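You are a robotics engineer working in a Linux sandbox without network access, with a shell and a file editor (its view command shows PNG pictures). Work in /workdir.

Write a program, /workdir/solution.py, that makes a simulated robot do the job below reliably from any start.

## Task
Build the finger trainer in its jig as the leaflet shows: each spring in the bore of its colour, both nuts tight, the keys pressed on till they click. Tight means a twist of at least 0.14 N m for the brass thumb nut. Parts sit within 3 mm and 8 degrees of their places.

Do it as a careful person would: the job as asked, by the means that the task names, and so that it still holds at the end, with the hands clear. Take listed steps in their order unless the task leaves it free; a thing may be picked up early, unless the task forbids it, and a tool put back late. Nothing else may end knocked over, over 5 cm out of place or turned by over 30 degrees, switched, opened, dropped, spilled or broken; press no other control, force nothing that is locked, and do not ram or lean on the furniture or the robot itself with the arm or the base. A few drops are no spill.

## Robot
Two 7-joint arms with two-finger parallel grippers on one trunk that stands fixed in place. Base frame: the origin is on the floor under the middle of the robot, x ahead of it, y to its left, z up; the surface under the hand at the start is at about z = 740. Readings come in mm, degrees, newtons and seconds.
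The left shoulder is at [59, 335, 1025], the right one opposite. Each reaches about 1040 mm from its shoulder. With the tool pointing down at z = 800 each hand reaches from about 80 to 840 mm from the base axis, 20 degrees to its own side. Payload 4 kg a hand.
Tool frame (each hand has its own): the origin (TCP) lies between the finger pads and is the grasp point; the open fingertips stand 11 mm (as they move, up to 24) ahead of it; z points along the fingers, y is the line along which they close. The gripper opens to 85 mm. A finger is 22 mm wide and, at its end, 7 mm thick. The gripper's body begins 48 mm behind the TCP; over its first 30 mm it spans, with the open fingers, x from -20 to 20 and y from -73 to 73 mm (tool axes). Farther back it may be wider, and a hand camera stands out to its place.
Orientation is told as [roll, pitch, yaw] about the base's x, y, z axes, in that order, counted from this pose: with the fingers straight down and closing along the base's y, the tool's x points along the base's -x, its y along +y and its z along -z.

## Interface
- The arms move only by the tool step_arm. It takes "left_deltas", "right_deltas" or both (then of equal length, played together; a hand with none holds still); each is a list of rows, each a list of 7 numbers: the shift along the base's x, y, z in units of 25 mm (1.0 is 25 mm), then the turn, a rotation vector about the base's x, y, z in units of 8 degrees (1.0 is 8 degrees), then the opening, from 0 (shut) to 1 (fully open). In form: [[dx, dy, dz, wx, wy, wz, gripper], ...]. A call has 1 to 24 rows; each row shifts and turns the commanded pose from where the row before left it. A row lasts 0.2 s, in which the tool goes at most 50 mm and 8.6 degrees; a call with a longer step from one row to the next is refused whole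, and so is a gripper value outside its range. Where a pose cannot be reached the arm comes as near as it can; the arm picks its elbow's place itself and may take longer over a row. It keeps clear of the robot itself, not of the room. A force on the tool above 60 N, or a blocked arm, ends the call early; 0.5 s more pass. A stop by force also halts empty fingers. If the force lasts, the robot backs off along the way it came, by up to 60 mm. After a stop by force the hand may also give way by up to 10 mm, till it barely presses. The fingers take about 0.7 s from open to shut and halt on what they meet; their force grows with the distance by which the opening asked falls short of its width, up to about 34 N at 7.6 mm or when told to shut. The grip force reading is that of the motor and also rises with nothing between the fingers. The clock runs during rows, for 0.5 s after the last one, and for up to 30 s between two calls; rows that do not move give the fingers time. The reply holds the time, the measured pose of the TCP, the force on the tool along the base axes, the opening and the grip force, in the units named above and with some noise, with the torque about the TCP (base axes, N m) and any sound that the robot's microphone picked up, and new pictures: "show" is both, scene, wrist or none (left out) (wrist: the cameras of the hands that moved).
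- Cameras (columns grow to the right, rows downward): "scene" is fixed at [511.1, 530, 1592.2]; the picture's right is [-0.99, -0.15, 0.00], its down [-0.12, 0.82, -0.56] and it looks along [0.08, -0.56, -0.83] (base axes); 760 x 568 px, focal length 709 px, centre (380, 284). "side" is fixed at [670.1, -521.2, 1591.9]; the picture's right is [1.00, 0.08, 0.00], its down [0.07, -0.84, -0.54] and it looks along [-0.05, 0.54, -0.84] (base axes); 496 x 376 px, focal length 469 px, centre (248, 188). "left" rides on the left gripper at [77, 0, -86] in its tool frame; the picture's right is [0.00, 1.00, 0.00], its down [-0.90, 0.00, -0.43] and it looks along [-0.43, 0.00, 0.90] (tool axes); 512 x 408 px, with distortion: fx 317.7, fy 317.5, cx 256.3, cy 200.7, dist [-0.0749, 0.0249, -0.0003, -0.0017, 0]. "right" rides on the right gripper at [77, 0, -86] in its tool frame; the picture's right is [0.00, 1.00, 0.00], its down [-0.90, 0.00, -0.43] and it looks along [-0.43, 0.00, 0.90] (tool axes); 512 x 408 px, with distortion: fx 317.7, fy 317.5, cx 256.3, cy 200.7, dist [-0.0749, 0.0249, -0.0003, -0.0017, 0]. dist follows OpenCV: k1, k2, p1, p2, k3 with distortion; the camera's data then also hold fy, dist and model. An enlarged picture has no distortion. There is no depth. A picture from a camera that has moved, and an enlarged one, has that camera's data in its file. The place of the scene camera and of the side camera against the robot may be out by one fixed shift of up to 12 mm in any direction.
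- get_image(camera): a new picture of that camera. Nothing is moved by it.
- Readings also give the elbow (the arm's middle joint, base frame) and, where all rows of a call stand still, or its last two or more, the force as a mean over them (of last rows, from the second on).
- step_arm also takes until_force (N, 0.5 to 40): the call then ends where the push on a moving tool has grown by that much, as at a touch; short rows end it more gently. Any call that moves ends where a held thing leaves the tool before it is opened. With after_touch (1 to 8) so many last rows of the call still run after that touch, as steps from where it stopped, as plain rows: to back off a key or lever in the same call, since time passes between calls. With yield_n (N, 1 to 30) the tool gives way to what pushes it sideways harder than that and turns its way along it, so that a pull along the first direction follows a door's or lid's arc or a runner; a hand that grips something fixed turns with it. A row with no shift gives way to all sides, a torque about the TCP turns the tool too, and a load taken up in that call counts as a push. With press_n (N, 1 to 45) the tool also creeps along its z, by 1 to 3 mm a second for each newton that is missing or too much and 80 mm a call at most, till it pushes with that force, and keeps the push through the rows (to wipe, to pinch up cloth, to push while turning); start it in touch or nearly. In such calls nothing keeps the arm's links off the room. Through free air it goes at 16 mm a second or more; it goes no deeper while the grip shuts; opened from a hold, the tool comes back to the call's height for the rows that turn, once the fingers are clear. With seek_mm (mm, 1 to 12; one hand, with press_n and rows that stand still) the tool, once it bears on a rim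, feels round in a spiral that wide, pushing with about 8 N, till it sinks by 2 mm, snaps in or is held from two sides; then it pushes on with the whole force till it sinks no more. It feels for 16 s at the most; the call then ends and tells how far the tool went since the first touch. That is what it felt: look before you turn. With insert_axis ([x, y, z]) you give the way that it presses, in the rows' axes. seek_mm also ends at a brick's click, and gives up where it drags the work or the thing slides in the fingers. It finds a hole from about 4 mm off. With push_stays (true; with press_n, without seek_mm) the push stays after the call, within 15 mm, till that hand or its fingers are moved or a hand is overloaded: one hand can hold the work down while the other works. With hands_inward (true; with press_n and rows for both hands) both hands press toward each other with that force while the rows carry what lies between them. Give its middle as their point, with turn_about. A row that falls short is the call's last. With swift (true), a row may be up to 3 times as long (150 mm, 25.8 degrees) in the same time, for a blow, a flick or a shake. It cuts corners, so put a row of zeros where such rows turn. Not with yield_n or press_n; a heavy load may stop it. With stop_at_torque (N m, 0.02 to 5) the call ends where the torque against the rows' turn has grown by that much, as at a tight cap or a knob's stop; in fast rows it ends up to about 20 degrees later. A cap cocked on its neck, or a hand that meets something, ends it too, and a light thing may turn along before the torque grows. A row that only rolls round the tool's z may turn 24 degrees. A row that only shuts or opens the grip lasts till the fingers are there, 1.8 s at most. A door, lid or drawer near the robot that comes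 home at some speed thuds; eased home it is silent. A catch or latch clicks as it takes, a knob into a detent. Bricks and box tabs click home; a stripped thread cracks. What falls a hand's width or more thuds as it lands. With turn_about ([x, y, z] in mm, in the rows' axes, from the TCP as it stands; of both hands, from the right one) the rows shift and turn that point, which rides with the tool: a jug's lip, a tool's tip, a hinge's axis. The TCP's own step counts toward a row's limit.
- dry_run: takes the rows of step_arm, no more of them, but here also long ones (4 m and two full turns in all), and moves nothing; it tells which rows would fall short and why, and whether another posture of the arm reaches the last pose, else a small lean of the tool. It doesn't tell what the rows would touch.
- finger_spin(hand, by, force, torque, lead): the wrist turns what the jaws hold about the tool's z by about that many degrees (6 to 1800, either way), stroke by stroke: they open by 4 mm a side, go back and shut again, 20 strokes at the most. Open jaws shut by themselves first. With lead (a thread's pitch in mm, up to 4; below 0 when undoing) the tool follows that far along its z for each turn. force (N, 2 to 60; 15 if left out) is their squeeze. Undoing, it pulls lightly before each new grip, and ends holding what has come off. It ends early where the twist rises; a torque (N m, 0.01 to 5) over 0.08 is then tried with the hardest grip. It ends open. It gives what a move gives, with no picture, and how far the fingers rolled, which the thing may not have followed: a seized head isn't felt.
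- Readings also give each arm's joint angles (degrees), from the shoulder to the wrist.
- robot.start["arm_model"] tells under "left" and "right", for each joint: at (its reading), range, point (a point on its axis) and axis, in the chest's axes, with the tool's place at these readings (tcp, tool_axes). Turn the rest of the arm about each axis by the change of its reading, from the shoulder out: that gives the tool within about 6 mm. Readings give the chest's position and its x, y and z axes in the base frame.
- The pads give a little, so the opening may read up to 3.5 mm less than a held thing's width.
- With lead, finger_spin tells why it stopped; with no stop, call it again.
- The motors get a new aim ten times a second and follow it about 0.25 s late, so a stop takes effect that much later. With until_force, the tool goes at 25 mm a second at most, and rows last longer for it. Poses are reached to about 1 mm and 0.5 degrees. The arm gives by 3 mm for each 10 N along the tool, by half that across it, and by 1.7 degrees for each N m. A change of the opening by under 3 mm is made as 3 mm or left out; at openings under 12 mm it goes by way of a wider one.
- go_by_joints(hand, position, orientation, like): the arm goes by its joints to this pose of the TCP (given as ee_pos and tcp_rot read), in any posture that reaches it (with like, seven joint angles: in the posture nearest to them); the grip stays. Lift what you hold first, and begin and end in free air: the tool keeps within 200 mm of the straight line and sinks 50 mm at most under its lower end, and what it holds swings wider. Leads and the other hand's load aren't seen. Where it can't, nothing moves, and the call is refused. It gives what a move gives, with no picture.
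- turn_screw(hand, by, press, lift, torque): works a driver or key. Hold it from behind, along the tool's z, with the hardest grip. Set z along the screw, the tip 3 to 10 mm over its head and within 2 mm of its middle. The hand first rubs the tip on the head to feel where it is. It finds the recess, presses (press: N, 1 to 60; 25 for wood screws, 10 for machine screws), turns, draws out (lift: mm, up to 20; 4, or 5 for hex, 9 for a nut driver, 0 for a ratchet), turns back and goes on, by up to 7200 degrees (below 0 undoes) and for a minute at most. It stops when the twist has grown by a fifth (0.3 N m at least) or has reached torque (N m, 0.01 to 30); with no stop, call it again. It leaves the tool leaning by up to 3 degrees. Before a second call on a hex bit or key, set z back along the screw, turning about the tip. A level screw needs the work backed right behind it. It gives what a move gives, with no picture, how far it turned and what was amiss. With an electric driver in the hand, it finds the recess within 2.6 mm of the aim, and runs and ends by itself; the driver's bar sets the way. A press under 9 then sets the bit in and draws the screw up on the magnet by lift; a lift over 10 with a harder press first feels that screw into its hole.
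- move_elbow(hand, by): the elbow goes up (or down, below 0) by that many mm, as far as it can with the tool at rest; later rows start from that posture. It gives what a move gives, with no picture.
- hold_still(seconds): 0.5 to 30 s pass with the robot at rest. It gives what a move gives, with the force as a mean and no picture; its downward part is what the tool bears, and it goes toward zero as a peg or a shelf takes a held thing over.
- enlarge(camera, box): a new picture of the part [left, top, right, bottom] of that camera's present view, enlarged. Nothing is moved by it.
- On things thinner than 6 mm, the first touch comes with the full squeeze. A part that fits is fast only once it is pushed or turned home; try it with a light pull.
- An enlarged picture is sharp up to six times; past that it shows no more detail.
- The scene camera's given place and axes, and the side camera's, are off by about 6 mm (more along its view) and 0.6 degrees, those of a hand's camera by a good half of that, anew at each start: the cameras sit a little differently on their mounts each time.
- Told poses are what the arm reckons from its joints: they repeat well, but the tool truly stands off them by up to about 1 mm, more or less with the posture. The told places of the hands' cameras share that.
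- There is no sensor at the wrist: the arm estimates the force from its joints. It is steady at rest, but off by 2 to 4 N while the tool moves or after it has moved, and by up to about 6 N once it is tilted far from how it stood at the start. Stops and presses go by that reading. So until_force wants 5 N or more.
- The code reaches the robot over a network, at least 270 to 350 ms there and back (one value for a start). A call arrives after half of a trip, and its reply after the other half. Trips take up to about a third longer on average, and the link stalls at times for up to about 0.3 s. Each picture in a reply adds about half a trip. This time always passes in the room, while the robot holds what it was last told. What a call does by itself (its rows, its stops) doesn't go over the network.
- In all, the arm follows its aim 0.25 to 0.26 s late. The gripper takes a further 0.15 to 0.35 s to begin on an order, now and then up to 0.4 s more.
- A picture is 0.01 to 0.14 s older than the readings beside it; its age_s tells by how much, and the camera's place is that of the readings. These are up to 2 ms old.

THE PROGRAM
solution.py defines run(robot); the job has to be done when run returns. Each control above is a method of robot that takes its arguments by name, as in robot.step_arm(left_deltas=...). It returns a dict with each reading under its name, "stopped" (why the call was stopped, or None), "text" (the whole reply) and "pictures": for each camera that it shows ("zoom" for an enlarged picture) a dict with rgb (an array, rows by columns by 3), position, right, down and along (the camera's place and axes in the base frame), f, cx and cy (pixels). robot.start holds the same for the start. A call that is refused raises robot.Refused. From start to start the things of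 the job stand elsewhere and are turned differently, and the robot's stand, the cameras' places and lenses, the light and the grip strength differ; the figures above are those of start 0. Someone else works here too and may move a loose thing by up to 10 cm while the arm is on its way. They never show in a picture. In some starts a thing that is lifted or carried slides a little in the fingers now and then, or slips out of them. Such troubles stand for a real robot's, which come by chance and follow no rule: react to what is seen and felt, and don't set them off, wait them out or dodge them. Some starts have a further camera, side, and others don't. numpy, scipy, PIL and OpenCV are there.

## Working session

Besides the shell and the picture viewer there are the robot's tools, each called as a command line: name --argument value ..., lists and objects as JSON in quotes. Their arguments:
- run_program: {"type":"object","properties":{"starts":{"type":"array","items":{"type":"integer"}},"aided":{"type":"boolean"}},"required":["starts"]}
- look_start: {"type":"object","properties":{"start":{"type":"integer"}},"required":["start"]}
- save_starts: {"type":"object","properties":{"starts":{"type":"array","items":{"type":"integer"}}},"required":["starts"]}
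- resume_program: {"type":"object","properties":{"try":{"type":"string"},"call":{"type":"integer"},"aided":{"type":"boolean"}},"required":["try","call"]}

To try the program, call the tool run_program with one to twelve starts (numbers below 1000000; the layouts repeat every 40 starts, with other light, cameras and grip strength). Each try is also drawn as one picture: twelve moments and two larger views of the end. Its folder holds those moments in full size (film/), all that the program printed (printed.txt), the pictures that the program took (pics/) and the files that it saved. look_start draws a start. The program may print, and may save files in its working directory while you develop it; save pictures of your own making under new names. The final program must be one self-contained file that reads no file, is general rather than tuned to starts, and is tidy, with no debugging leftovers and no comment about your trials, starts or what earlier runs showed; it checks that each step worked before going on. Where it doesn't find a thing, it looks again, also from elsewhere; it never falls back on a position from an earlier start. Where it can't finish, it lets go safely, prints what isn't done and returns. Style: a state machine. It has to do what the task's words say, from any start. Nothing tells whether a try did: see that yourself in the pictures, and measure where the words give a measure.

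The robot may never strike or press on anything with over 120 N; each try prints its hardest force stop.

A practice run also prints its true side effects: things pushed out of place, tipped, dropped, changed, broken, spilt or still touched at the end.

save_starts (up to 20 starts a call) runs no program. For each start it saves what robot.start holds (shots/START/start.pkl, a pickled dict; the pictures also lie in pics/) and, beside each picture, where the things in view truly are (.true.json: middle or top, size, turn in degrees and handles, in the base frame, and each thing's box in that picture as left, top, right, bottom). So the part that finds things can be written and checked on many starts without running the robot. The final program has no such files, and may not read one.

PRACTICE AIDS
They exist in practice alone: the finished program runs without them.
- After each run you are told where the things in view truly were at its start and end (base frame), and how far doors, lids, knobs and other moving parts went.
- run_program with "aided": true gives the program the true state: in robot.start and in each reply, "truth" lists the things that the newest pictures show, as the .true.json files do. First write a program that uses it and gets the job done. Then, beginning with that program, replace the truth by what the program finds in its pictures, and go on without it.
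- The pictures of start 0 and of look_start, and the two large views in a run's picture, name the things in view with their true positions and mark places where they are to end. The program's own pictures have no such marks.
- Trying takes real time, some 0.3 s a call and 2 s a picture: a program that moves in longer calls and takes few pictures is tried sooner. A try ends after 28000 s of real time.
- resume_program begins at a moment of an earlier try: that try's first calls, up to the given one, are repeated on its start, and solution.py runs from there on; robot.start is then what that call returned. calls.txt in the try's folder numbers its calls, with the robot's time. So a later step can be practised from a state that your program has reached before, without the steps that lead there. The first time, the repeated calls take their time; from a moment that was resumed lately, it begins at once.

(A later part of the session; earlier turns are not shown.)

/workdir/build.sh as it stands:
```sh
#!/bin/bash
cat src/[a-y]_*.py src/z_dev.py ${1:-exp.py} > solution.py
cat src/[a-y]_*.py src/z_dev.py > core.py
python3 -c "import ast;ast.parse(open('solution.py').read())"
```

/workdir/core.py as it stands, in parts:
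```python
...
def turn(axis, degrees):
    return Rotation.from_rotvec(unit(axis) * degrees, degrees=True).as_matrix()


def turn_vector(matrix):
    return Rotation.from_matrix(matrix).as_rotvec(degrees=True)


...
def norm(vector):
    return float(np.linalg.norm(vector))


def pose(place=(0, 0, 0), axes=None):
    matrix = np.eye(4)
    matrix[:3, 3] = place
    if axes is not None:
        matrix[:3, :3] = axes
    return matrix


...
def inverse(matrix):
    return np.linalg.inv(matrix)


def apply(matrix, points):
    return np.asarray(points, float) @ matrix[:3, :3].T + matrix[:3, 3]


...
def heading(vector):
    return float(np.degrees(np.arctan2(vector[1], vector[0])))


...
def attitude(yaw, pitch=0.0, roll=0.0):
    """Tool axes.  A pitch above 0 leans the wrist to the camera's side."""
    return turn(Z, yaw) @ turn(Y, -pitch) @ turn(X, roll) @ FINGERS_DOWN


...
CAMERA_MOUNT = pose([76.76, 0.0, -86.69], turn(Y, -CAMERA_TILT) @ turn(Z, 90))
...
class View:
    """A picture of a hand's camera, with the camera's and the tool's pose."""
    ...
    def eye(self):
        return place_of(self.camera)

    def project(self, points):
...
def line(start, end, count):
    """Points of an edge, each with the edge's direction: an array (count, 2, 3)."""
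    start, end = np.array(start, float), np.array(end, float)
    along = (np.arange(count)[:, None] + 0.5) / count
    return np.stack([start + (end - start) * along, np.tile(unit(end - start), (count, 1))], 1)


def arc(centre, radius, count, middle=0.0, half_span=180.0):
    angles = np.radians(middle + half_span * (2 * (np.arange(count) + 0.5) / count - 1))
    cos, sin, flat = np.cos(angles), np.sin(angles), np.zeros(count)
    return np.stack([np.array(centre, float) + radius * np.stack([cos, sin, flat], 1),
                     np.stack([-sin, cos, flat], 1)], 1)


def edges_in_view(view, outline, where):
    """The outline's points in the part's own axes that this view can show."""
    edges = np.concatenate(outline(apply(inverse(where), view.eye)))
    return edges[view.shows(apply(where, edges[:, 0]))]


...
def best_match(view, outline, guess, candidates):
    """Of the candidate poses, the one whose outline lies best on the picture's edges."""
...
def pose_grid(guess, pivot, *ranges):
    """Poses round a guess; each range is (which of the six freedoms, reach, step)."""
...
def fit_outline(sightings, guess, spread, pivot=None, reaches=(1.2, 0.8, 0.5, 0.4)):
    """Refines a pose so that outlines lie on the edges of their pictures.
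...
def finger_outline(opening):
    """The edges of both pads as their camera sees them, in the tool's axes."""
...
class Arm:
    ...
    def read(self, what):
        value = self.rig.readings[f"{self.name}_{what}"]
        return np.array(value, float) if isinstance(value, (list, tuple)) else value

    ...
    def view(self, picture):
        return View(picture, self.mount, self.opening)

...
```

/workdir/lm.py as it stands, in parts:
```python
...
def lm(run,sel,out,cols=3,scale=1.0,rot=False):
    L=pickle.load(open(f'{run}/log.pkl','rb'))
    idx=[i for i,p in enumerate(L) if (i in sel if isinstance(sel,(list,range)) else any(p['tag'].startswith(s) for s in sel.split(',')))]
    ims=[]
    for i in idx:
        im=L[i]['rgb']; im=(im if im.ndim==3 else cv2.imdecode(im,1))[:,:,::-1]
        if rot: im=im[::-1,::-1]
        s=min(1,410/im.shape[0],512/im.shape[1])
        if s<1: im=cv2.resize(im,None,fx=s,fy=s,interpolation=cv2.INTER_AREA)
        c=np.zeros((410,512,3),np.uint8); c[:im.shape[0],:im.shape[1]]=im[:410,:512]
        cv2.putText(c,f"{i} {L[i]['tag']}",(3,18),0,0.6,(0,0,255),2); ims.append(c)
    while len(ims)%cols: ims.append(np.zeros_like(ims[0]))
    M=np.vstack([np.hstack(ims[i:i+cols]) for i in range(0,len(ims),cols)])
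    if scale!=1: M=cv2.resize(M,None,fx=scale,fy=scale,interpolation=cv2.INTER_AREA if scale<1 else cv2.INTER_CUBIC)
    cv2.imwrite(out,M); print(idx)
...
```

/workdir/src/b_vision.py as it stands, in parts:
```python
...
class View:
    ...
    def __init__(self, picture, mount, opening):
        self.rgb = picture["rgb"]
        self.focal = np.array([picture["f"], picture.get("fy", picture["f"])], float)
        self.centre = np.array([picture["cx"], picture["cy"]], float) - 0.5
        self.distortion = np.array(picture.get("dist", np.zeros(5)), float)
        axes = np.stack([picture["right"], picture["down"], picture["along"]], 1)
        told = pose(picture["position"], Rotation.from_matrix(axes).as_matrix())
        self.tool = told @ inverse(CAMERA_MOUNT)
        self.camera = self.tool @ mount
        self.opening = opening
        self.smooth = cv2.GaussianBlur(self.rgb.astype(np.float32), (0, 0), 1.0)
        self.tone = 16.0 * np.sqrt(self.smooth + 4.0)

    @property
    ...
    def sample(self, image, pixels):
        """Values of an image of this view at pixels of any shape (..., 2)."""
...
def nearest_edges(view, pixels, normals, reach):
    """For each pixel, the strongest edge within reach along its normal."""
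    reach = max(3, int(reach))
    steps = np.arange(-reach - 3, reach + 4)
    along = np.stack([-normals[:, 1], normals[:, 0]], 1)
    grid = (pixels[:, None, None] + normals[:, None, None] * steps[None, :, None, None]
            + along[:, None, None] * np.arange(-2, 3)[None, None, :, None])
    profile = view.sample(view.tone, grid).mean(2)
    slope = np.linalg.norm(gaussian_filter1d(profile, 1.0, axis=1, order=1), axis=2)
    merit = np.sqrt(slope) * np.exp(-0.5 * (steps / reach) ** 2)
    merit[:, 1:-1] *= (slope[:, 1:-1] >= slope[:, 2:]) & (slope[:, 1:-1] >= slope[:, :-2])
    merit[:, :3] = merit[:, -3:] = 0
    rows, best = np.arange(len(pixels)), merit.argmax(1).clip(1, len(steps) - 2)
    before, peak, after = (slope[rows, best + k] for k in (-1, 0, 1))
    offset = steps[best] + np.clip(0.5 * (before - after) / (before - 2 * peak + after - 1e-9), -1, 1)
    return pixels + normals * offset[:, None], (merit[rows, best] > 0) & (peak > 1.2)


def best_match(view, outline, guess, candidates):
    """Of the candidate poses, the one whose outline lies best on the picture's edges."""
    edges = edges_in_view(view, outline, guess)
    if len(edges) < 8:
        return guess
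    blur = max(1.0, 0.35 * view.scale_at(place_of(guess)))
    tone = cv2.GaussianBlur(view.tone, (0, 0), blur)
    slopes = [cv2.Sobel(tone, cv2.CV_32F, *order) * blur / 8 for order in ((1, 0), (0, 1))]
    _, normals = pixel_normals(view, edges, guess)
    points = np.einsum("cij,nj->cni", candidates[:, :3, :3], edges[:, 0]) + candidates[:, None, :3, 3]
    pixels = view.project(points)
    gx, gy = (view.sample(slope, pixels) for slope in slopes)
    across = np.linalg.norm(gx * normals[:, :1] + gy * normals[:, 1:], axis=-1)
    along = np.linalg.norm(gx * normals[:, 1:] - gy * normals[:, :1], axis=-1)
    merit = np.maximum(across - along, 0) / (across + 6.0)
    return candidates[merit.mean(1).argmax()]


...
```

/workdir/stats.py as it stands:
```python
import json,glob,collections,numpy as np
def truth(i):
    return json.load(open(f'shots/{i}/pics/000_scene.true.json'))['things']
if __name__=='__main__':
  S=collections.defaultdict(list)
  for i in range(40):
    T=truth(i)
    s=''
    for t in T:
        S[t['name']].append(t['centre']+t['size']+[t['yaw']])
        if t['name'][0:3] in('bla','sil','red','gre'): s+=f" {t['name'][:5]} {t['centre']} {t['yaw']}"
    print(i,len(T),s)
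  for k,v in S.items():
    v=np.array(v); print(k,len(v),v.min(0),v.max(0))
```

View /workdir/view/a.png

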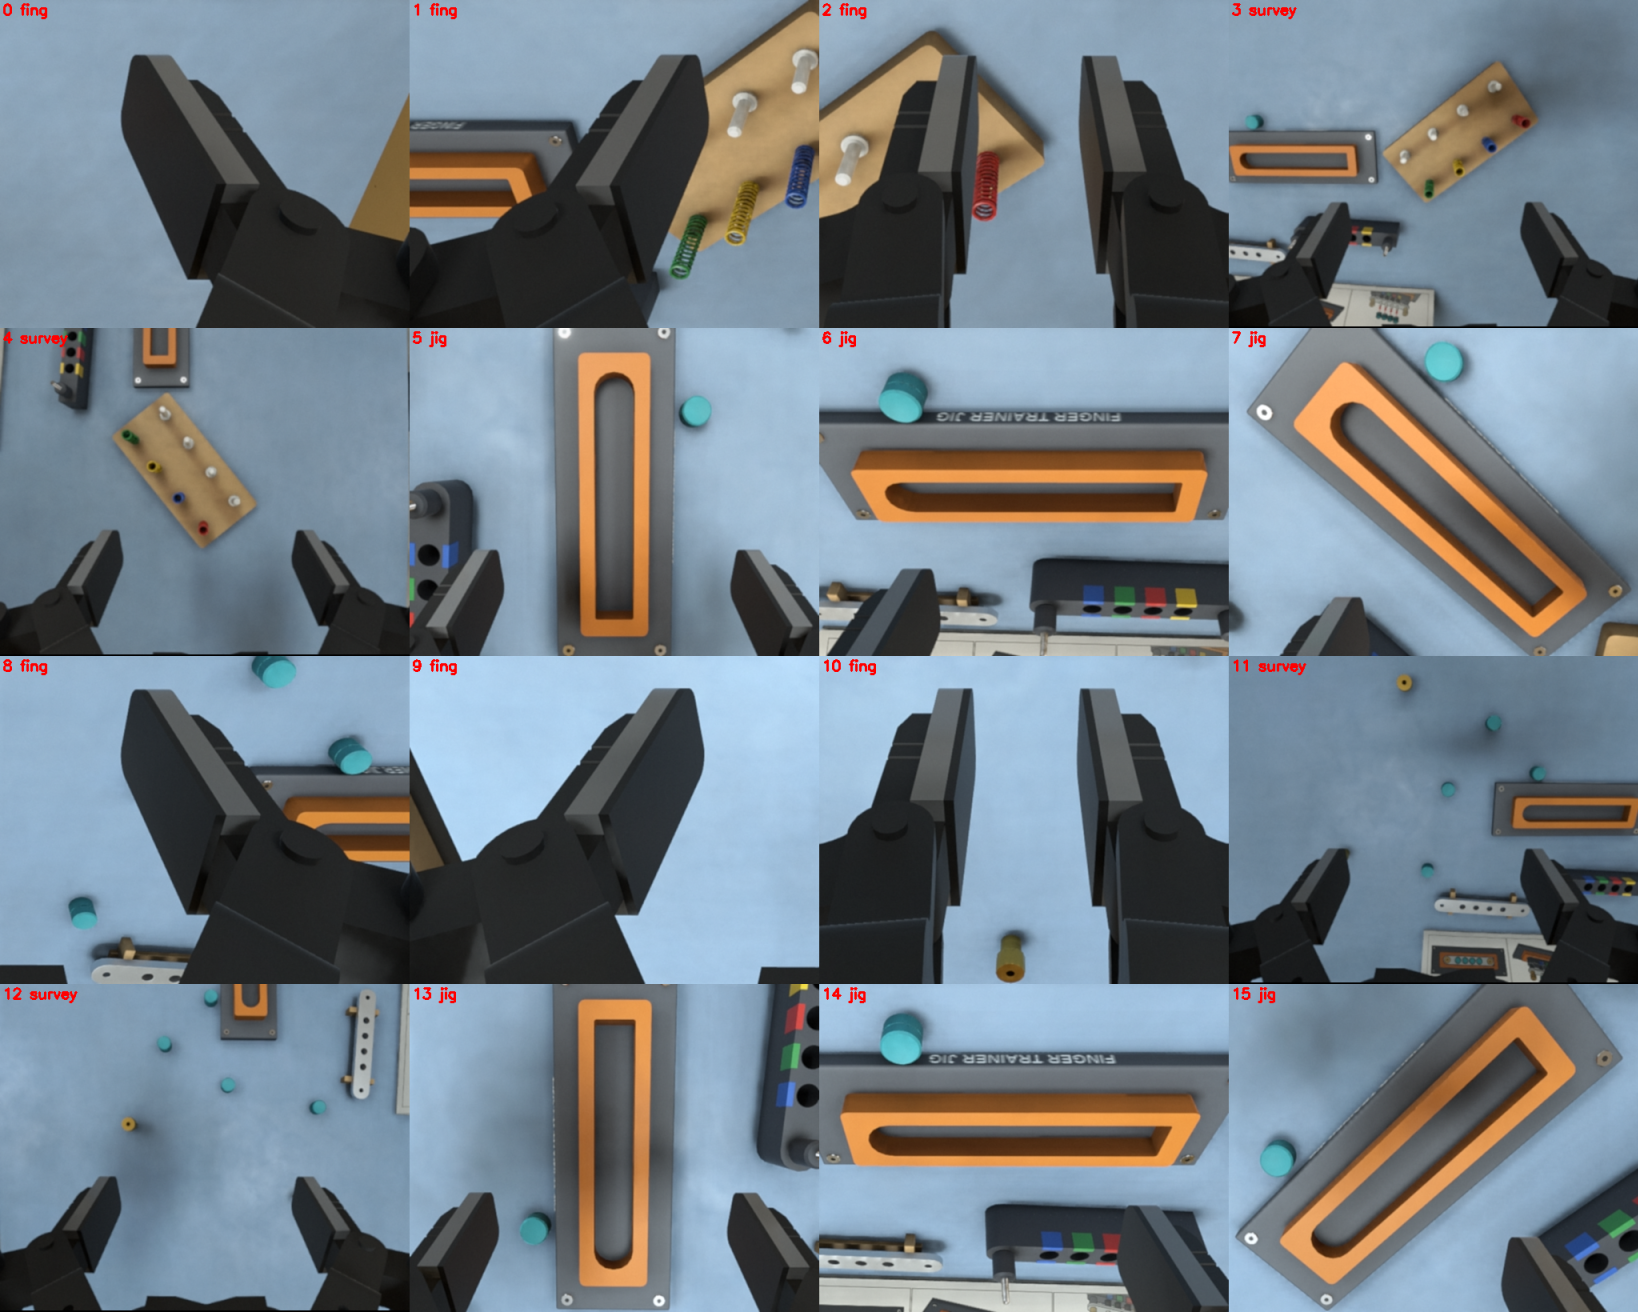

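run_program --starts '[2,3,4,22,26,30,33]' --aided true

```text
start 2: the program ran to its end; ended at 64 s after 36 calls; force stops 0; side effects: none; picture: runs/007_start2/film.png
truly, at the start (base frame, mm): black trainer frame middle [801.0, 72.0, 775.0], turned -121.0 degrees; silver guide plate middle [849.0, -107.0, 755.0], turned -58.0 degrees; yellow spring middle [617.0, 152.0, 776.0], turned -111.0 degrees; white plunger middle [602.0, 264.0, 765.0], turned -111.0 degrees; red spring middle [653.0, 245.0, 776.0], turned -111.0 degrees; white plunger middle [584.0, 218.0, 765.0], turned -111.0 degrees; green spring middle [599.0, 105.0, 776.0], turned -111.0 degrees; white plunger middle [566.0, 171.0, 765.0], turned -111.0 degrees; blue spring middle [635.0, 198.0, 776.0], turned -111.0 degrees; white plunger middle [548.0, 125.0, 765.0], turned -111.0 degrees; teal finger key middle [638.0, -126.0, 747.0], turned -88.0 degrees; teal finger key middle [556.0, -236.0, 747.0], turned -76.0 degrees; teal finger key middle [674.0, -131.0, 747.0], turned -89.0 degrees; teal finger key middle [739.0, -241.0, 747.0], turned -120.0 degrees; brass thumb nut middle [571.0, -192.0, 752.0], turned -75.0 degrees; brass thumb nut middle [729.0, -307.0, 752.0], turned -124.0 degrees
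truly, at the end (base frame, mm): black trainer frame middle [801.0, 72.0, 775.0], turned -121.0 degrees; silver guide plate middle [849.0, -107.0, 755.0], turned -58.0 degrees; yellow spring middle [617.0, 152.0, 776.0], turned -111.0 degrees; white plunger middle [602.0, 264.0, 765.0], turned -111.0 degrees; red spring middle [653.0, 245.0, 776.0], turned -111.0 degrees; white plunger middle [584.0, 218.0, 765.0], turned -111.0 degrees; green spring middle [599.0, 105.0, 776.0], turned -111.0 degrees; white plunger middle [566.0, 171.0, 765.0], turned -111.0 degrees; blue spring middle [635.0, 198.0, 776.0], turned -111.0 degrees; white plunger middle [548.0, 125.0, 765.0], turned -111.0 degrees; teal finger key middle [638.0, -126.0, 747.0], turned -88.0 degrees; teal finger key middle [556.0, -236.0, 747.0], turned -76.0 degrees; teal finger key middle [674.0, -131.0, 747.0], turned -89.0 degrees; teal finger key middle [739.0, -241.0, 747.0], turned -120.0 degrees; brass thumb nut middle [571.0, -192.0, 752.0], turned -75.0 degrees; brass thumb nut middle [729.0, -307.0, 752.0], turned -124.0 degrees
64.3

start 3: the program ran to its end; ended at 63 s after 36 calls; force stops 0; side effects: none; picture: runs/007_start3/film.png
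truly, at the start (base frame, mm): black trainer frame middle [857.0, 64.0, 775.0], turned -96.0 degrees; silver guide plate middle [773.0, -55.0, 755.0], turned -99.0 degrees; yellow spring middle [671.0, 288.0, 776.0], turned -60.0 degrees; white plunger middle [574.0, 348.0, 765.0], turned -60.0 degrees; red spring middle [621.0, 375.0, 776.0], turned -60.0 degrees; white plunger middle [599.0, 305.0, 765.0], turned -60.0 degrees; green spring middle [696.0, 245.0, 776.0], turned -60.0 degrees; white plunger middle [624.0, 262.0, 765.0], turned -60.0 degrees; blue spring middle [646.0, 332.0, 776.0], turned -60.0 degrees; white plunger middle [649.0, 218.0, 765.0], turned -60.0 degrees; teal finger key middle [601.0, -145.0, 747.0], turned -103.0 degrees; teal finger key middle [595.0, -274.0, 747.0], turned -120.0 degrees; teal finger key middle [646.0, -173.0, 747.0], turned -80.0 degrees; teal finger key middle [696.0, -182.0, 747.0], turned -63.0 degrees; brass thumb nut middle [767.0, -227.0, 752.0], turned -53.0 degrees; brass thumb nut middle [591.0, -317.0, 752.0], turned -100.0 degrees
truly, at the end (base frame, mm): black trainer frame middle [857.0, 64.0, 775.0], turned -96.0 degrees; silver guide plate middle [773.0, -55.0, 755.0], turned -99.0 degrees; yellow spring middle [671.0, 288.0, 776.0], turned -60.0 degrees; white plunger middle [574.0, 348.0, 765.0], turned -60.0 degrees; red spring middle [621.0, 375.0, 776.0], turned -60.0 degrees; white plunger middle [599.0, 305.0, 765.0], turned -60.0 degrees; green spring middle [696.0, 245.0, 776.0], turned -60.0 degrees; white plunger middle [624.0, 262.0, 765.0], turned -60.0 degrees; blue spring middle [646.0, 332.0, 776.0], turned -60.0 degrees; white plunger middle [649.0, 218.0, 765.0], turned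 -60.0 degrees; teal finger key middle [601.0, -145.0, 747.0], turned -103.0 degrees; teal finger key middle [595.0, -274.0, 747.0], turned -120.0 degrees; teal finger key middle [646.0, -173.0, 747.0], turned -80.0 degrees; teal finger key middle [696.0, -182.0, 747.0], turned -63.0 degrees; brass thumb nut middle [767.0, -227.0, 752.0], turned -53.0 degrees; brass thumb nut middle [591.0, -317.0, 752.0], turned -100.0 degrees
62.8

start 4: the program ran to its end; ended at 58 s after 36 calls; force stops 0; side effects: none; picture: runs/007_start4/film.png
truly, at the start (base frame, mm): black trainer frame middle [767.0, 87.0, 775.0], turned -89.0 degrees; silver guide plate middle [811.0, -159.0, 755.0], turned -59.0 degrees; yellow spring middle [757.0, 278.0, 776.0], turned -88.0 degrees; white plunger middle [699.0, 376.0, 765.0], turned -88.0 degrees; red spring middle [753.0, 378.0, 776.0], turned -88.0 degrees; white plunger middle [701.0, 326.0, 765.0], turned -88.0 degrees; green spring middle [759.0, 228.0, 776.0], turned -88.0 degrees; white plunger middle [703.0, 276.0, 765.0], turned -88.0 degrees; blue spring middle [755.0, 328.0, 776.0], turned -88.0 degrees; white plunger middle [705.0, 226.0, 765.0], turned -88.0 degrees; teal finger key middle [766.0, -50.0, 747.0], turned -57.0 degrees; teal finger key middle [604.0, -265.0, 747.0], turned -95.0 degrees; teal finger key middle [718.0, -200.0, 747.0], turned -54.0 degrees; teal finger key middle [595.0, -170.0, 747.0], turned -78.0 degrees; brass thumb nut middle [645.0, -337.0, 752.0], turned -116.0 degrees; brass thumb nut middle [715.0, -312.0, 752.0], turned -123.0 degrees
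truly, at the end (base frame, mm): black trainer frame middle [767.0, 87.0, 775.0], turned -89.0 degrees; silver guide plate middle [811.0, -159.0, 755.0], turned -59.0 degrees; yellow spring middle [757.0, 278.0, 776.0], turned -88.0 degrees; white plunger middle [699.0, 376.0, 765.0], turned -88.0 degrees; red spring middle [753.0, 378.0, 776.0], turned -88.0 degrees; white plunger middle [701.0, 326.0, 765.0], turned -88.0 degrees; green spring middle [759.0, 228.0, 776.0], turned -88.0 degrees; white plunger middle [703.0, 276.0, 765.0], turned -88.0 degrees; blue spring middle [755.0, 328.0, 776.0], turned -88.0 degrees; white plunger middle [705.0, 226.0, 765.0], turned -88.0 degrees; teal finger key middle [766.0, -50.0, 747.0], turned -57.0 degrees; teal finger key middle [604.0, -265.0, 747.0], turned -95.0 degrees; teal finger key middle [718.0, -200.0, 747.0], turned -54.0 degrees; teal finger key middle [595.0, -170.0, 747.0], turned -78.0 degrees; brass thumb nut middle [645.0, -337.0, 752.0], turned -116.0 degrees; brass thumb nut middle [715.0, -312.0, 752.0], turned -123.0 degrees
57.8

start 22: the program ran to its end; ended at 65 s after 36 calls; force stops 0; side effects: none; picture: runs/007_start22/film.png
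truly, at the start (base frame, mm): black trainer frame middle [742.0, 198.0, 775.0], turned -99.0 degrees; silver guide plate middle [816.0, -48.0, 755.0], turned -114.0 degrees; yellow spring middle [642.0, 145.0, 776.0], turned -101.0 degrees; white plunger middle [609.0, 253.0, 765.0], turned -101.0 degrees; red spring middle [662.0, 243.0, 776.0], turned -101.0 degrees; white plunger middle [599.0, 204.0, 765.0], turned -101.0 degrees; green spring middle [632.0, 96.0, 776.0], turned -101.0 degrees; white plunger middle [589.0, 155.0, 765.0], turned -101.0 degrees; blue spring middle [652.0, 194.0, 776.0], turned -101.0 degrees; white plunger middle [579.0, 106.0, 765.0], turned -101.0 degrees; teal finger key middle [702.0, -149.0, 747.0], turned -63.0 degrees; teal finger key middle [620.0, -272.0, 747.0], turned -65.0 degrees; teal finger key middle [771.0, -172.0, 747.0], turned -82.0 degrees; teal finger key middle [815.0, -173.0, 747.0], turned -123.0 degrees; brass thumb nut middle [634.0, -335.0, 752.0], turned -122.0 degrees; brass thumb nut middle [707.0, -352.0, 752.0], turned -85.0 degrees
truly, at the end (base frame, mm): black trainer frame middle [742.0, 198.0, 775.0], turned -99.0 degrees; silver guide plate middle [816.0, -48.0, 755.0], turned -114.0 degrees; yellow spring middle [642.0, 145.0, 776.0], turned -101.0 degrees; white plunger middle [609.0, 253.0, 765.0], turned -101.0 degrees; red spring middle [662.0, 243.0, 776.0], turned -101.0 degrees; white plunger middle [599.0, 204.0, 765.0], turned -101.0 degrees; green spring middle [632.0, 96.0, 776.0], turned -101.0 degrees; white plunger middle [589.0, 155.0, 765.0], turned -101.0 degrees; blue spring middle [652.0, 194.0, 776.0], turned -101.0 degrees; white plunger middle [579.0, 106.0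, 765.0], turned -101.0 degrees; teal finger key middle [702.0, -149.0, 747.0], turned -63.0 degrees; teal finger key middle [620.0, -272.0, 747.0], turned -65.0 degrees; teal finger key middle [771.0, -172.0, 747.0], turned -82.0 degrees; teal finger key middle [815.0, -173.0, 747.0], turned -123.0 degrees; brass thumb nut middle [634.0, -335.0, 752.0], turned -122.0 degrees; brass thumb nut middle [707.0, -352.0, 752.0], turned -85.0 degrees
64.7

start 26: the program ran to its end; ended at 66 s after 36 calls; force stops 0; side effects: none; picture: runs/007_start26/film.png
truly, at the start (base frame, mm): black trainer frame middle [872.0, 79.0, 775.0], turned -62.0 degrees; silver guide plate middle [808.0, -159.0, 755.0], turned -104.0 degrees; yellow spring middle [711.0, 265.0, 776.0], turned -109.0 degrees; white plunger middle [693.0, 378.0, 765.0], turned -109.0 degrees; red spring middle [744.0, 360.0, 776.0], turned -109.0 degrees; white plunger middle [677.0, 330.0, 765.0], turned -109.0 degrees; green spring middle [694.0, 218.0, 776.0], turned -109.0 degrees; white plunger middle [660.0, 283.0, 765.0], turned -109.0 degrees; blue spring middle [728.0, 313.0, 776.0], turned -109.0 degrees; white plunger middle [644.0, 236.0, 765.0], turned -109.0 degrees; teal finger key middle [595.0, -194.0, 747.0], turned -66.0 degrees; teal finger key middle [551.0, -185.0, 747.0], turned -80.0 degrees; teal finger key middle [641.0, -72.0, 747.0], turned -85.0 degrees; teal finger key middle [714.0, -133.0, 747.0], turned -128.0 degrees; brass thumb nut middle [684.0, -332.0, 752.0], turned -122.0 degrees; brass thumb nut middle [731.0, -337.0, 752.0], turned -62.0 degrees
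truly, at the end (base frame, mm): black trainer frame middle [872.0, 79.0, 775.0], turned -62.0 degrees; silver guide plate middle [808.0, -159.0, 755.0], turned -104.0 degrees; yellow spring middle [711.0, 265.0, 776.0], turned -109.0 degrees; white plunger middle [693.0, 378.0, 765.0], turned -109.0 degrees; red spring middle [744.0, 360.0, 776.0], turned -109.0 degrees; white plunger middle [677.0, 330.0, 765.0], turned -109.0 degrees; green spring middle [694.0, 218.0, 776.0], turned -109.0 degrees; white plunger middle [660.0, 283.0, 765.0], turned -109.0 degrees; blue spring middle [728.0, 313.0, 776.0], turned -109.0 degrees; white plunger middle [644.0, 236.0, 765.0], turned -109.0 degrees; teal finger key middle [595.0, -194.0, 747.0], turned -66.0 degrees; teal finger key middle [551.0, -185.0, 747.0], turned -80.0 degrees; teal finger key middle [641.0, -72.0, 747.0], turned -85.0 degrees; teal finger key middle [714.0, -133.0, 747.0], turned -128.0 degrees; brass thumb nut middle [684.0, -332.0, 752.0], turned -122.0 degrees; brass thumb nut middle [731.0, -337.0, 752.0], turned -62.0 degrees
66.3

start 30: the program ran to its end; ended at 63 s after 36 calls; force stops 0; side effects: none; picture: runs/007_start30/film.png
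truly, at the start (base frame, mm): black trainer frame middle [764.0, 163.0, 775.0], turned -83.0 degrees; silver guide plate middle [778.0, -144.0, 755.0], turned -94.0 degrees; yellow spring middle [648.0, 219.0, 776.0], turned -85.0 degrees; white plunger middle [585.0, 313.0, 765.0], turned -85.0 degrees; red spring middle [638.0, 318.0, 776.0], turned -85.0 degrees; white plunger middle [589.0, 264.0, 765.0], turned -85.0 degrees; green spring middle [653.0, 169.0, 776.0], turned -85.0 degrees; white plunger middle [594.0, 214.0, 765.0], turned -85.0 degrees; blue spring middle [643.0, 269.0, 776.0], turned -85.0 degrees; white plunger middle [599.0, 164.0, 765.0], turned -85.0 degrees; teal finger key middle [598.0, -103.0, 747.0], turned -58.0 degrees; teal finger key middle [580.0, -152.0, 747.0], turned -113.0 degrees; teal finger key middle [664.0, -171.0, 747.0], turned -97.0 degrees; teal finger key middle [834.0, -176.0, 747.0], turned -87.0 degrees; brass thumb nut middle [590.0, -195.0, 752.0], turned -57.0 degrees; brass thumb nut middle [612.0, -281.0, 752.0], turned -106.0 degrees
truly, at the end (base frame, mm): black trainer frame middle [764.0, 163.0, 775.0], turned -83.0 degrees; silver guide plate middle [778.0, -144.0, 755.0], turned -94.0 degrees; yellow spring middle [648.0, 219.0, 776.0], turned -85.0 degrees; white plunger middle [585.0, 313.0, 765.0], turned -85.0 degrees; red spring middle [638.0, 318.0, 776.0], turned -85.0 degrees; white plunger middle [589.0, 264.0, 765.0], turned -85.0 degrees; green spring middle [653.0, 169.0, 776.0], turned -85.0 degrees; white plunger middle [594.0, 214.0, 765.0], turned -85.0 degrees; blue spring middle [643.0, 269.0, 776.0], turned -85.0 degrees; white plunger middle [599.0, 164.0, 765.0], turned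 -85.0 degrees; teal finger key middle [598.0, -103.0, 747.0], turned -58.0 degrees; teal finger key middle [580.0, -152.0, 747.0], turned -113.0 degrees; teal finger key middle [664.0, -171.0, 747.0], turned -97.0 degrees; teal finger key middle [834.0, -176.0, 747.0], turned -87.0 degrees; brass thumb nut middle [590.0, -195.0, 752.0], turned -57.0 degrees; brass thumb nut middle [612.0, -281.0, 752.0], turned -106.0 degrees
63.3

start 33: the program ran to its end; ended at 67 s after 36 calls; force stops 0; side effects: none; picture: runs/007_start33/film.png
truly, at the start (base frame, mm): black trainer frame middle [743.0, 196.0, 775.0], turned -88.0 degrees; silver guide plate middle [831.0, -39.0, 755.0], turned -93.0 degrees; yellow spring middle [586.0, 170.0, 776.0], turned -114.0 degrees; white plunger middle [578.0, 284.0, 765.0], turned -114.0 degrees; red spring middle [627.0, 262.0, 776.0], turned -114.0 degrees; white plunger middle [557.0, 238.0, 765.0], turned -114.0 degrees; green spring middle [566.0, 125.0, 776.0], turned -114.0 degrees; white plunger middle [537.0, 192.0, 765.0], turned -114.0 degrees; blue spring middle [607.0, 216.0, 776.0], turned -114.0 degrees; white plunger middle [517.0, 147.0, 765.0], turned -114.0 degrees; teal finger key middle [565.0, -117.0, 747.0], turned -74.0 degrees; teal finger key middle [619.0, -136.0, 747.0], turned -62.0 degrees; teal finger key middle [737.0, -206.0, 747.0], turned -69.0 degrees; teal finger key middle [839.0, -215.0, 747.0], turned -112.0 degrees; brass thumb nut middle [729.0, -355.0, 752.0], turned -68.0 degrees; brass thumb nut middle [699.0, -293.0, 752.0], turned -63.0 degrees
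truly, at the end (base frame, mm): black trainer frame middle [743.0, 196.0, 775.0], turned -88.0 degrees; silver guide plate middle [831.0, -39.0, 755.0], turned -93.0 degrees; yellow spring middle [586.0, 170.0, 776.0], turned -114.0 degrees; white plunger middle [578.0, 284.0, 765.0], turned -114.0 degrees; red spring middle [627.0, 262.0, 776.0], turned -114.0 degrees; white plunger middle [557.0, 238.0, 765.0], turned -114.0 degrees; green spring middle [566.0, 125.0, 776.0], turned -114.0 degrees; white plunger middle [537.0, 192.0, 765.0], turned -114.0 degrees; blue spring middle [607.0, 216.0, 776.0], turned -114.0 degrees; white plunger middle [517.0, 147.0, 765.0], turned -114.0 degrees; teal finger key middle [565.0, -117.0, 747.0], turned -74.0 degrees; teal finger key middle [619.0, -136.0, 747.0], turned -62.0 degrees; teal finger key middle [737.0, -206.0, 747.0], turned -69.0 degrees; teal finger key middle [839.0, -215.0, 747.0], turned -112.0 degrees; brass thumb nut middle [729.0, -355.0, 752.0], turned -68.0 degrees; brass thumb nut middle [699.0, -293.0, 752.0], turned -63.0 degrees
66.7
```

```bash
cd /workdir; cat > dl.py <<'EOF'
import pickle,glob,cv2,numpy as np
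def load(run):
    L=pickle.load(open(run+'/log.pkl','rb'))
    for p in L:
        if p['rgb'].ndim!=3: p['rgb']=cv2.imdecode(p['rgb'],1)
    return L
def extra(run): return pickle.load(open(run+'/extra.pkl','rb'))
def draw(items,out,cols=3,scale=1.0):
    """items: (view,[(outline,pose)...],label)"""
    from core import edges_in_view,apply
    ims=[]
    for it in items:
        v=it[0]
        im=cv2.resize(v.rgb[:,:,::-1],None,fx=scale,fy=scale,interpolation=cv2.INTER_CUBIC if scale>=1 else cv2.INTER_AREA)
        for k,(o,T) in enumerate(it[1]):
            e=edges_in_view(v,o,T)
            for u in v.project(apply(T,e[:,0])): cv2.circle(im,tuple(int(round(((a+.5)*scale-.5)*16)) for a in u),14,[(255,0,255),(0,255,0),(0,255,255)][k%3],-1,cv2.LINE_AA,4)
        c=np.zeros((int(412*scale)+1,int(512*scale)+1,3),np.uint8); im=im[:c.shape[0],:c.shape[1]]; c[:im.shape[0],:im.shape[1]]=im
        if len(it)>2: cv2.putText(c,str(it[2]),(3,16),0,0.5,(0,0,255),1,cv2.LINE_AA)
        ims.append(c)
    while len(ims)%cols: ims.append(np.zeros_like(ims[0]))
    cv2.imwrite(out,np.vstack([np.hstack(ims[i:i+cols]) for i in range(0,len(ims),cols)]))
EOF
cat > t1.py <<'EOF'
from core import *
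from dl import *
def calib(pics):
    V=[View(p,CAMERA_MOUNT,None) for p in pics]
    for v in V: v.camera=CAMERA_MOUNT; v.tool=np.eye(4)
    O=[finger_outline(p['state'][p['cam']+'_grip_width']) for p in pics]
    T=np.eye(4)
    T=best_match(V[2],O[2],T,pose_grid(T,CAMERA_MOUNT,(0,10,.5),(1,10,.5),(2,10,2.5)))
    T,q=fit_outline(list(zip(V,O)),T,[5,5,5,.5,.5,.5],CAMERA_MOUNT,reaches=(1.5,1.2,.8,.5,.4,.3))
    return inverse(T)@CAMERA_MOUNT,q,V,O,T
def jig_outline(eye):
    z=0;a,b,pa,pb=90,22,78.65,12.65
    return [line((-84,s*b,z),(84,s*b,z),20) for s in(-1,1)]+[line((s*a,-16,z),(s*a,16,z),10) for s in(-1,1)]+[line((-75,s*pb,z),(64,s*pb,z),20) for s in(-1,1)]+[line((-pa,-10,z),(-pa,10,z),8),arc((66,0,z),pb,12,0,85)]
def six(T): return np.r_[T[:3,3],turn_vector(T[:3,:3])]
if __name__=='__main__':
  for run in sorted(glob.glob('runs/00[67]_*')):
    L=load(run)
    for h in('left','right'):
        m,q,V,O,T=calib([p for p in L if p['tag']=='fing' and p['cam']==h])
        s=f"{run[9:]} {h[0]} {six(inverse(CAMERA_MOUNT)@m)} q{q:.2f} |"
        for p in L:
            if p['tag']=='jig' and p['cam']==h:
                v=View(p,m,85); J=pose([700,0,764],turn(Z,-90))
                J=best_match(v,jig_outline,J,pose_grid(J,J,(0,6,.5),(1,6,.5)))
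                J,q=fit_outline([(v,jig_outline)],J,[3,3,3,.01,.01,2],reaches=(1.5,1,.6,.4))
                s+=f" {J[:3,3]-[700,0,764]} {heading(J[:3,0]):.2f} {q:.2f}"
        print(s)
EOF
python3 t1.py
```

```text
start1 l [-1.67  0.34 -3.29  0.35  0.14 -0.02] q0.99 | [0.96 0.06 0.18] -90.18 0.61 [-0.03 -0.3   0.15] -90.09 0.70 [0.55 0.07 0.4 ] -90.14 0.66
start1 r [ 0.01  4.33 -1.5   0.03 -0.32 -0.05] q1.00 | [ 0.33 -0.05  0.61] -90.15 0.63 [ 0.   -1.43 -0.56] -90.04 0.69 [-0.34 -0.46  0.11] -90.11 0.66
start2 l [ 1.57 -2.44 -0.02 -0.07 -0.19  0.2 ] q1.00 | [-0.44  1.07  1.02] -90.03 0.96 [-0.51  1.04  0.84] -90.13 0.98 [-0.33  1.11  0.9 ] -90.10 0.98
start2 r [-0.09  3.77  1.7   0.31 -0.2  -0.06] q1.00 | [0.59 0.95 1.69] -90.16 0.71 [-0.06  0.39  1.34] -90.25 0.68 [0.44 0.62 1.27] -90.13 0.71
start22 l [-0.3  -0.06 -0.67  0.2  -0.16 -0.32] q0.99 | [-0.75 -0.85  0.83] -90.13 0.59 [-1.14 -0.58 -0.02] -90.02 0.73 [-0.52 -0.8   0.73] -89.98 0.68
start22 r [ 2.71  2.13  1.17  0.03  0.11 -0.4 ] q0.99 | [0.09 0.43 0.62] -90.07 0.96 [ 0.12  0.17 -0.  ] -90.05 0.96 [ 0.06 -0.1   0.41] -90.03 0.99
start26 l [ 1.62 -0.79  0.63  0.08  0.16  0.34] q1.00 | [-0.65  0.22  0.52] -90.08 0.80 [-0.89  0.26 -0.23] -90.07 0.93 [-0.71  0.37  0.36] -90.09 0.96
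start26 r [-1.34 -1.75 -2.6   0.02  0.2  -0.07] q1.00 | [0.18 0.24 0.97] -90.02 0.72 [ 0.33 -0.05  0.44] -90.05 0.79 [-0.05  0.17  0.83] -90.00 0.94
start3 l [-4.05 -1.13  5.83 -0.02  0.03 -0.04] q0.99 | [1.07 0.1  0.74] -90.06 0.73 [ 0.58 -0.07  0.52] -89.94 0.85 [0.9  0.08 0.63] -90.13 0.87
start3 r [-1.9  -0.27 -3.93 -0.04  0.04  0.13] q0.99 | [ 0.04 -0.17  1.73] -90.09 0.56 [-0.3  -0.48  1.23] -90.06 0.67 [-0.33 -0.36  1.41] -90.07 0.66
start30 l [ 1.19 -0.8   1.34  0.51  0.12 -0.23] q0.95 | [-1.22  0.3   0.5 ] -90.10 0.97 [-0.73  0.63  0.15] -90.05 0.99 [-1.03  0.3   0.7 ] -90.12 0.98
start30 r [-1.21  0.29  6.37 -0.12  0.29 -0.06] q0.89 | [0.29 0.11 0.51] -89.84 0.97 [-0.1  -0.13  0.14] -89.70 0.99 [0.26 0.12 0.46] -89.81 1.00
start33 l [-0.84  1.46 -7.98  0.26  0.1  -0.3 ] q0.95 | [0.34 0.9  0.67] -90.09 0.58 [-0.35  0.83  0.43] -90.03 0.71 [0.24 0.82 0.57] -90.10 0.68
start33 r [ 0.39 -2.73  3.5  -0.11 -0.13 -0.06] q1.00 | [0.05 0.04 0.19] -90.16 0.99 [-0.15 -0.38  0.13] -90.16 1.00 [0.14 0.06 0.14] -90.10 1.00
start4 l [-0.85 -0.72  1.98 -0.09  0.08  0.3 ] q1.00 | [-1.03  0.36 -0.48] -89.97 0.88 [-1.11  0.27 -0.03] -90.06 0.62 [-0.96  0.34  0.05] -89.98 0.61
start4 r [-1.48  0.59  2.64  0.11  0.24  0.2 ] q1.00 | [0.61 0.97 1.27] -90.14 0.86 [-0.8   0.57  0.08] -90.30 0.74 [0.12 0.74 0.43] -90.20 0.94
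```

```bash
cd /workdir; cat > t2.py <<'EOF'
import core
from core import *
from dl import *
import t1
old=View.__init__
Ls={run:load(run) for run in sorted(glob.glob('runs/00[67]_*'))}
for g in (0.5,1,1.5,2.2):
    def init(s,*a):
        old(s,*a); s.tone=cv2.GaussianBlur((255*(s.rgb/255.)**g).astype(np.float32),(0,0),1.0)
    View.__init__=init
    R=[];Q=[]
    for run,L in Ls.items():
        for h in('left','right'):
            m,q0,V,O,T=t1.calib([p for p in L if p['tag']=='fing' and p['cam']==h]); r=[]
            for p in L:
                if p['tag']=='jig' and p['cam']==h:
                    v=View(p,m,85); J=pose([700,0,764],turn(Z,-90))
                    J=best_match(v,t1.jig_outline,J,pose_grid(J,J,(0,6,.5),(1,6,.5)))
                    J,q=fit_outline([(v,t1.jig_outline)],J,[3,3,3,.01,.01,2],reaches=(1.5,1,.6,.4))
                    r.append(J[:3,3]-[700,0,764]); Q.append((q0,q))
            R.append(r)
    R=np.array(R); print(g,'q',np.mean(Q,0),np.min(Q,0),'mean',R.mean((0,1)),'std',R.std((0,1)),'within',(R-R.mean(1,keepdims=True)).std((0,1)),'per view',R.mean(0).ravel())
EOF
python3 t2.py
```

```text
0.5 q [0.98 0.88] [0.88 0.64] mean [-0.09  0.17  0.51] std [0.56 0.53 0.49] within [0.21 0.18 0.24] per view [ 0.    0.27  0.68 -0.21  0.06  0.3  -0.07  0.18  0.55]
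1 q [0.98 0.96] [0.9  0.75] mean [-0.05  0.17  0.47] std [0.54 0.52 0.46] within [0.19 0.16 0.2 ] per view [-0.01  0.25  0.6  -0.09  0.08  0.31 -0.04  0.18  0.5 ]
1.5 q [0.98 0.99] [0.93 0.96] mean [0.   0.16 0.43] std [0.54 0.53 0.44] within [0.18 0.15 0.17] per view [-0.02  0.24  0.52  0.02  0.09  0.31  0.    0.17  0.45]
2.2 q [0.98 1.  ] [0.91 0.97] mean [0.04 0.17 0.42] std [0.54 0.53 0.43] within [0.2  0.15 0.16] per view [-0.03  0.24  0.49  0.1   0.09  0.33  0.04  0.18  0.44]
```

```bash
cd /workdir; python3 - <<'EOF'
import re
s=open('src/b_vision.py').read()
s=s.replace("""        self.tone = 16.0 * np.sqrt(self.smooth + 4.0)
""","""        self.light = cv2.GaussianBlur((self.rgb.astype(np.float32) / 255) ** 2.2, (0, 0), 1.0)
""")
s=s.replace("""    profile = view.sample(view.tone, grid).mean(2)
    slope = np.linalg.norm(gaussian_filter1d(profile, 1.0, axis=1, order=1), axis=2)
    merit = np.sqrt(slope) * np.exp(-0.5 * (steps / reach) ** 2)
""","""    profile = view.sample(view.light, grid).mean(2)
    slope = np.linalg.norm(gaussian_filter1d(profile, 1.0, axis=1, order=1), axis=2)
    contrast = 116 * slope / (gaussian_filter1d(profile.mean(2), 2.0, axis=1) + 0.004) ** 0.55
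    merit = np.sqrt(contrast) * np.exp(-0.5 * (steps / reach) ** 2)
""")
s=s.replace("(before - 2 * peak + after - 1e-9)","(before - 2 * peak + after - 1e-12)")
s=s.replace("(merit[rows, best] > 0) & (peak > 1.2)","(merit[rows, best] > 0) & (contrast[rows, best] > 1.0)")
s=s.replace("tone = cv2.GaussianBlur(view.tone, (0, 0), blur)","tone = cv2.GaussianBlur(view.smooth, (0, 0), blur)")
open('src/b_vision.py','w').write(s)
EOF
./build.sh; python3 t1.py | cut -c1-170 | head -6
python3 - <<'EOF'
from core import *
from stats import truth
S={1:np.array([59,335,1025]),-1:np.array([59,-335,1025])}
def need(c,yaw,z,maxp,lim=722):
    for roll in range(0,30):
        for s in(1,-1):
            for p in range(0,maxp+1,5):
                R=attitude(yaw+180 if s==1 else yaw,-p,0)
                u=turn(Z,yaw)@X
                R=turn(u,-roll)@R
                if (R[:,2]@X)<(attitude(yaw+180 if s==1 else yaw,-p,0)[:,2]@X)-1e-9: R=turn(u,2*roll)@R
                w=np.array([*c[:2],z])-R[:,2]*(309.5+16)
                if norm(w-S[s])<lim: return roll,'LR'[s<0],p
for mp in (20,35):
    print('frame',mp,[need(truth(i)[0]['centre'],truth(i)[0]['yaw'],765,mp) for i in range(40)])
    print('plate',mp,[need(truth(i)[1]['centre'],truth(i)[1]['yaw'],755,mp) for i in range(40)])
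EOF
```

```text
start1 l [-1.8   0.05 -3.39  0.19  0.2  -0.03] q1.00 | [ 0.71  0.48 -0.12] -90.05 1.00 [ 0.8  -0.18  0.24] -90.06 1.00 [0.69 0.47 0.23] -90.11 1.00
start1 r [ 0.04  4.11 -1.6  -0.1  -0.33 -0.04] q0.99 | [ 0.25 -0.42  0.28] -90.07 1.00 [ 0.36 -1.27 -0.17] -90.05 1.00 [-0.14 -0.72 -0.08] -90.07 1.00
start2 l [ 1.61 -2.42 -0.04 -0.05 -0.2   0.21] q1.00 | [-0.45  1.04  0.87] -90.02 1.00 [-0.44  1.03  0.73] -90.13 1.00 [-0.37  1.08  0.81] -90.10 1.00
start2 r [-0.08  3.53  1.64  0.16 -0.2  -0.06] q1.00 | [0.52 0.52 1.43] -90.09 1.00 [0.57 0.41 1.45] -90.23 1.00 [0.67 0.32 1.11] -90.08 1.00
start22 l [-0.35 -0.21 -0.74  0.11 -0.14 -0.33] q1.00 | [-0.95 -0.64  0.39] -90.03 1.00 [-0.48 -0.51  0.01] -90.02 1.00 [-0.3  -0.62  0.43] -90.04 1.00
start22 r [ 2.7   2.05  1.14 -0.02  0.12 -0.4 ] q1.00 | [0.1  0.28 0.43] -90.06 1.00 [0.35 0.22 0.07] -90.07 1.00 [ 0.14 -0.19  0.36] -90.03 1.00
frame 20 [(6, 'L', 20), (12, 'L', 20), (11, 'R', 20), (20, 'L', 20), (0, 'L', 20), (14, 'L', 0), (16, 'L', 5), (13, 'L', 20), (12, 'L', 0), (5, 'L', 0), (14, 'L', 15), (0, 'L', 10), (12, 'L', 15), (12, 'L', 15), (16, 'L', 10), (5, 'L', 20), (0, 'L', 20), (2, 'L', 20), (5, 'L', 20), (12, 'L', 15), (1, 'L', 10), (0, 'L', 20), (0, 'L', 0), (2, 'L', 20), (11, 'L', 20), (9, 'L', 10), (15, 'L', 20), (17, 'L', 0), (6, 'L', 20), (0, 'L', 20), (0, 'L', 5), (0, 'L', 0), (5, 'L', 20), (0, 'L', 0), (8, 'L', 20), (7, 'L', 0), (11, 'L', 0), (9, 'L', 15), (5, 'L', 20), (6, 'L', 20)]
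plate 20 [(10, 'L', 20), (16, 'R', 15), (19, 'R', 0), (0, 'R', 20), (10, 'R', 0), (12, 'R', 0), (0, 'R', 20), (0, 'R', 15), (1, 'R', 20), (9, 'R', 20), (11, 'R', 20), (4, 'R', 20), (14, 'R', 0), (9, 'R', 20), (11, 'R', 0), (7, 'R', 20), (5, 'R', 0), (3, 'R', 20), (0, 'R', 20), (8, 'R', 20), (10, 'L', 20), (6, 'R', 20), (4, 'R', 20), (6, 'R', 15), (3, 'R', 20), (8, 'R', 5), (1, 'R', 20), (8, 'R', 0), (7, 'R', 20), (9, 'R', 20), (0, 'R', 20), (1, 'R', 20), (11, 'R', 0), (14, 'R', 20), (3, 'R', 20), (15, 'L', 20), (3, 'R', 20), (6, 'R', 20), (7, 'R', 20), (1, 'R', 20)]
frame 35 [(6, 'L', 20), (12, 'L', 20), (0, 'R', 30), (20, 'L', 20), (0, 'L', 20), (14, 'L', 0), (10, 'R', 35), (7, 'L', 35), (0, 'R', 30), (5, 'L', 0), (14, 'L', 15), (0, 'L', 10), (12, 'L', 15), (10, 'R', 35), (16, 'L', 10), (3, 'L', 30), (0, 'L', 20), (0, 'L', 25), (3, 'L', 35), (11, 'R', 35), (1, 'L', 10), (0, 'L', 20), (0, 'L', 0), (0, 'L', 30), (3, 'L', 35), (2, 'R', 35), (3, 'L', 35), (12, 'R', 35), (0, 'L', 30), (0, 'L', 20), (0, 'L', 5), (0, 'L', 0), (4, 'L', 25), (0, 'L', 0), (6, 'L', 30), (0, 'R', 35), (11, 'L', 0), (9, 'L', 15), (0, 'L', 35), (0, 'L', 35)]
plate 35 [(2, 'L', 35), (15, 'R', 25), (10, 'L', 35), (0, 'R', 20), (6, 'L', 35), (12, 'R', 0), (0, 'R', 20), (0, 'R', 15), (0, 'R', 25), (1, 'R', 35), (7, 'R', 35), (3, 'R', 30), (14, 'R', 0), (9, 'R', 20), (4, 'L', 35), (7, 'R', 20), (5, 'R', 0), (0, 'R', 35), (0, 'R', 20), (6, 'R', 35), (0, 'L', 35), (6, 'R', 20), (0, 'R', 25), (6, 'R', 15), (0, 'R', 30), (8, 'R', 5), (0, 'R', 25), (8, 'R', 0), (0, 'R', 35), (7, 'R', 30), (0, 'R', 20), (0, 'R', 25), (4, 'L', 35), (11, 'R', 35), (1, 'R', 35), (2, 'L', 35), (0, 'R', 25), (3, 'R', 35), (6, 'R', 30), (0, 'R', 25)]
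```

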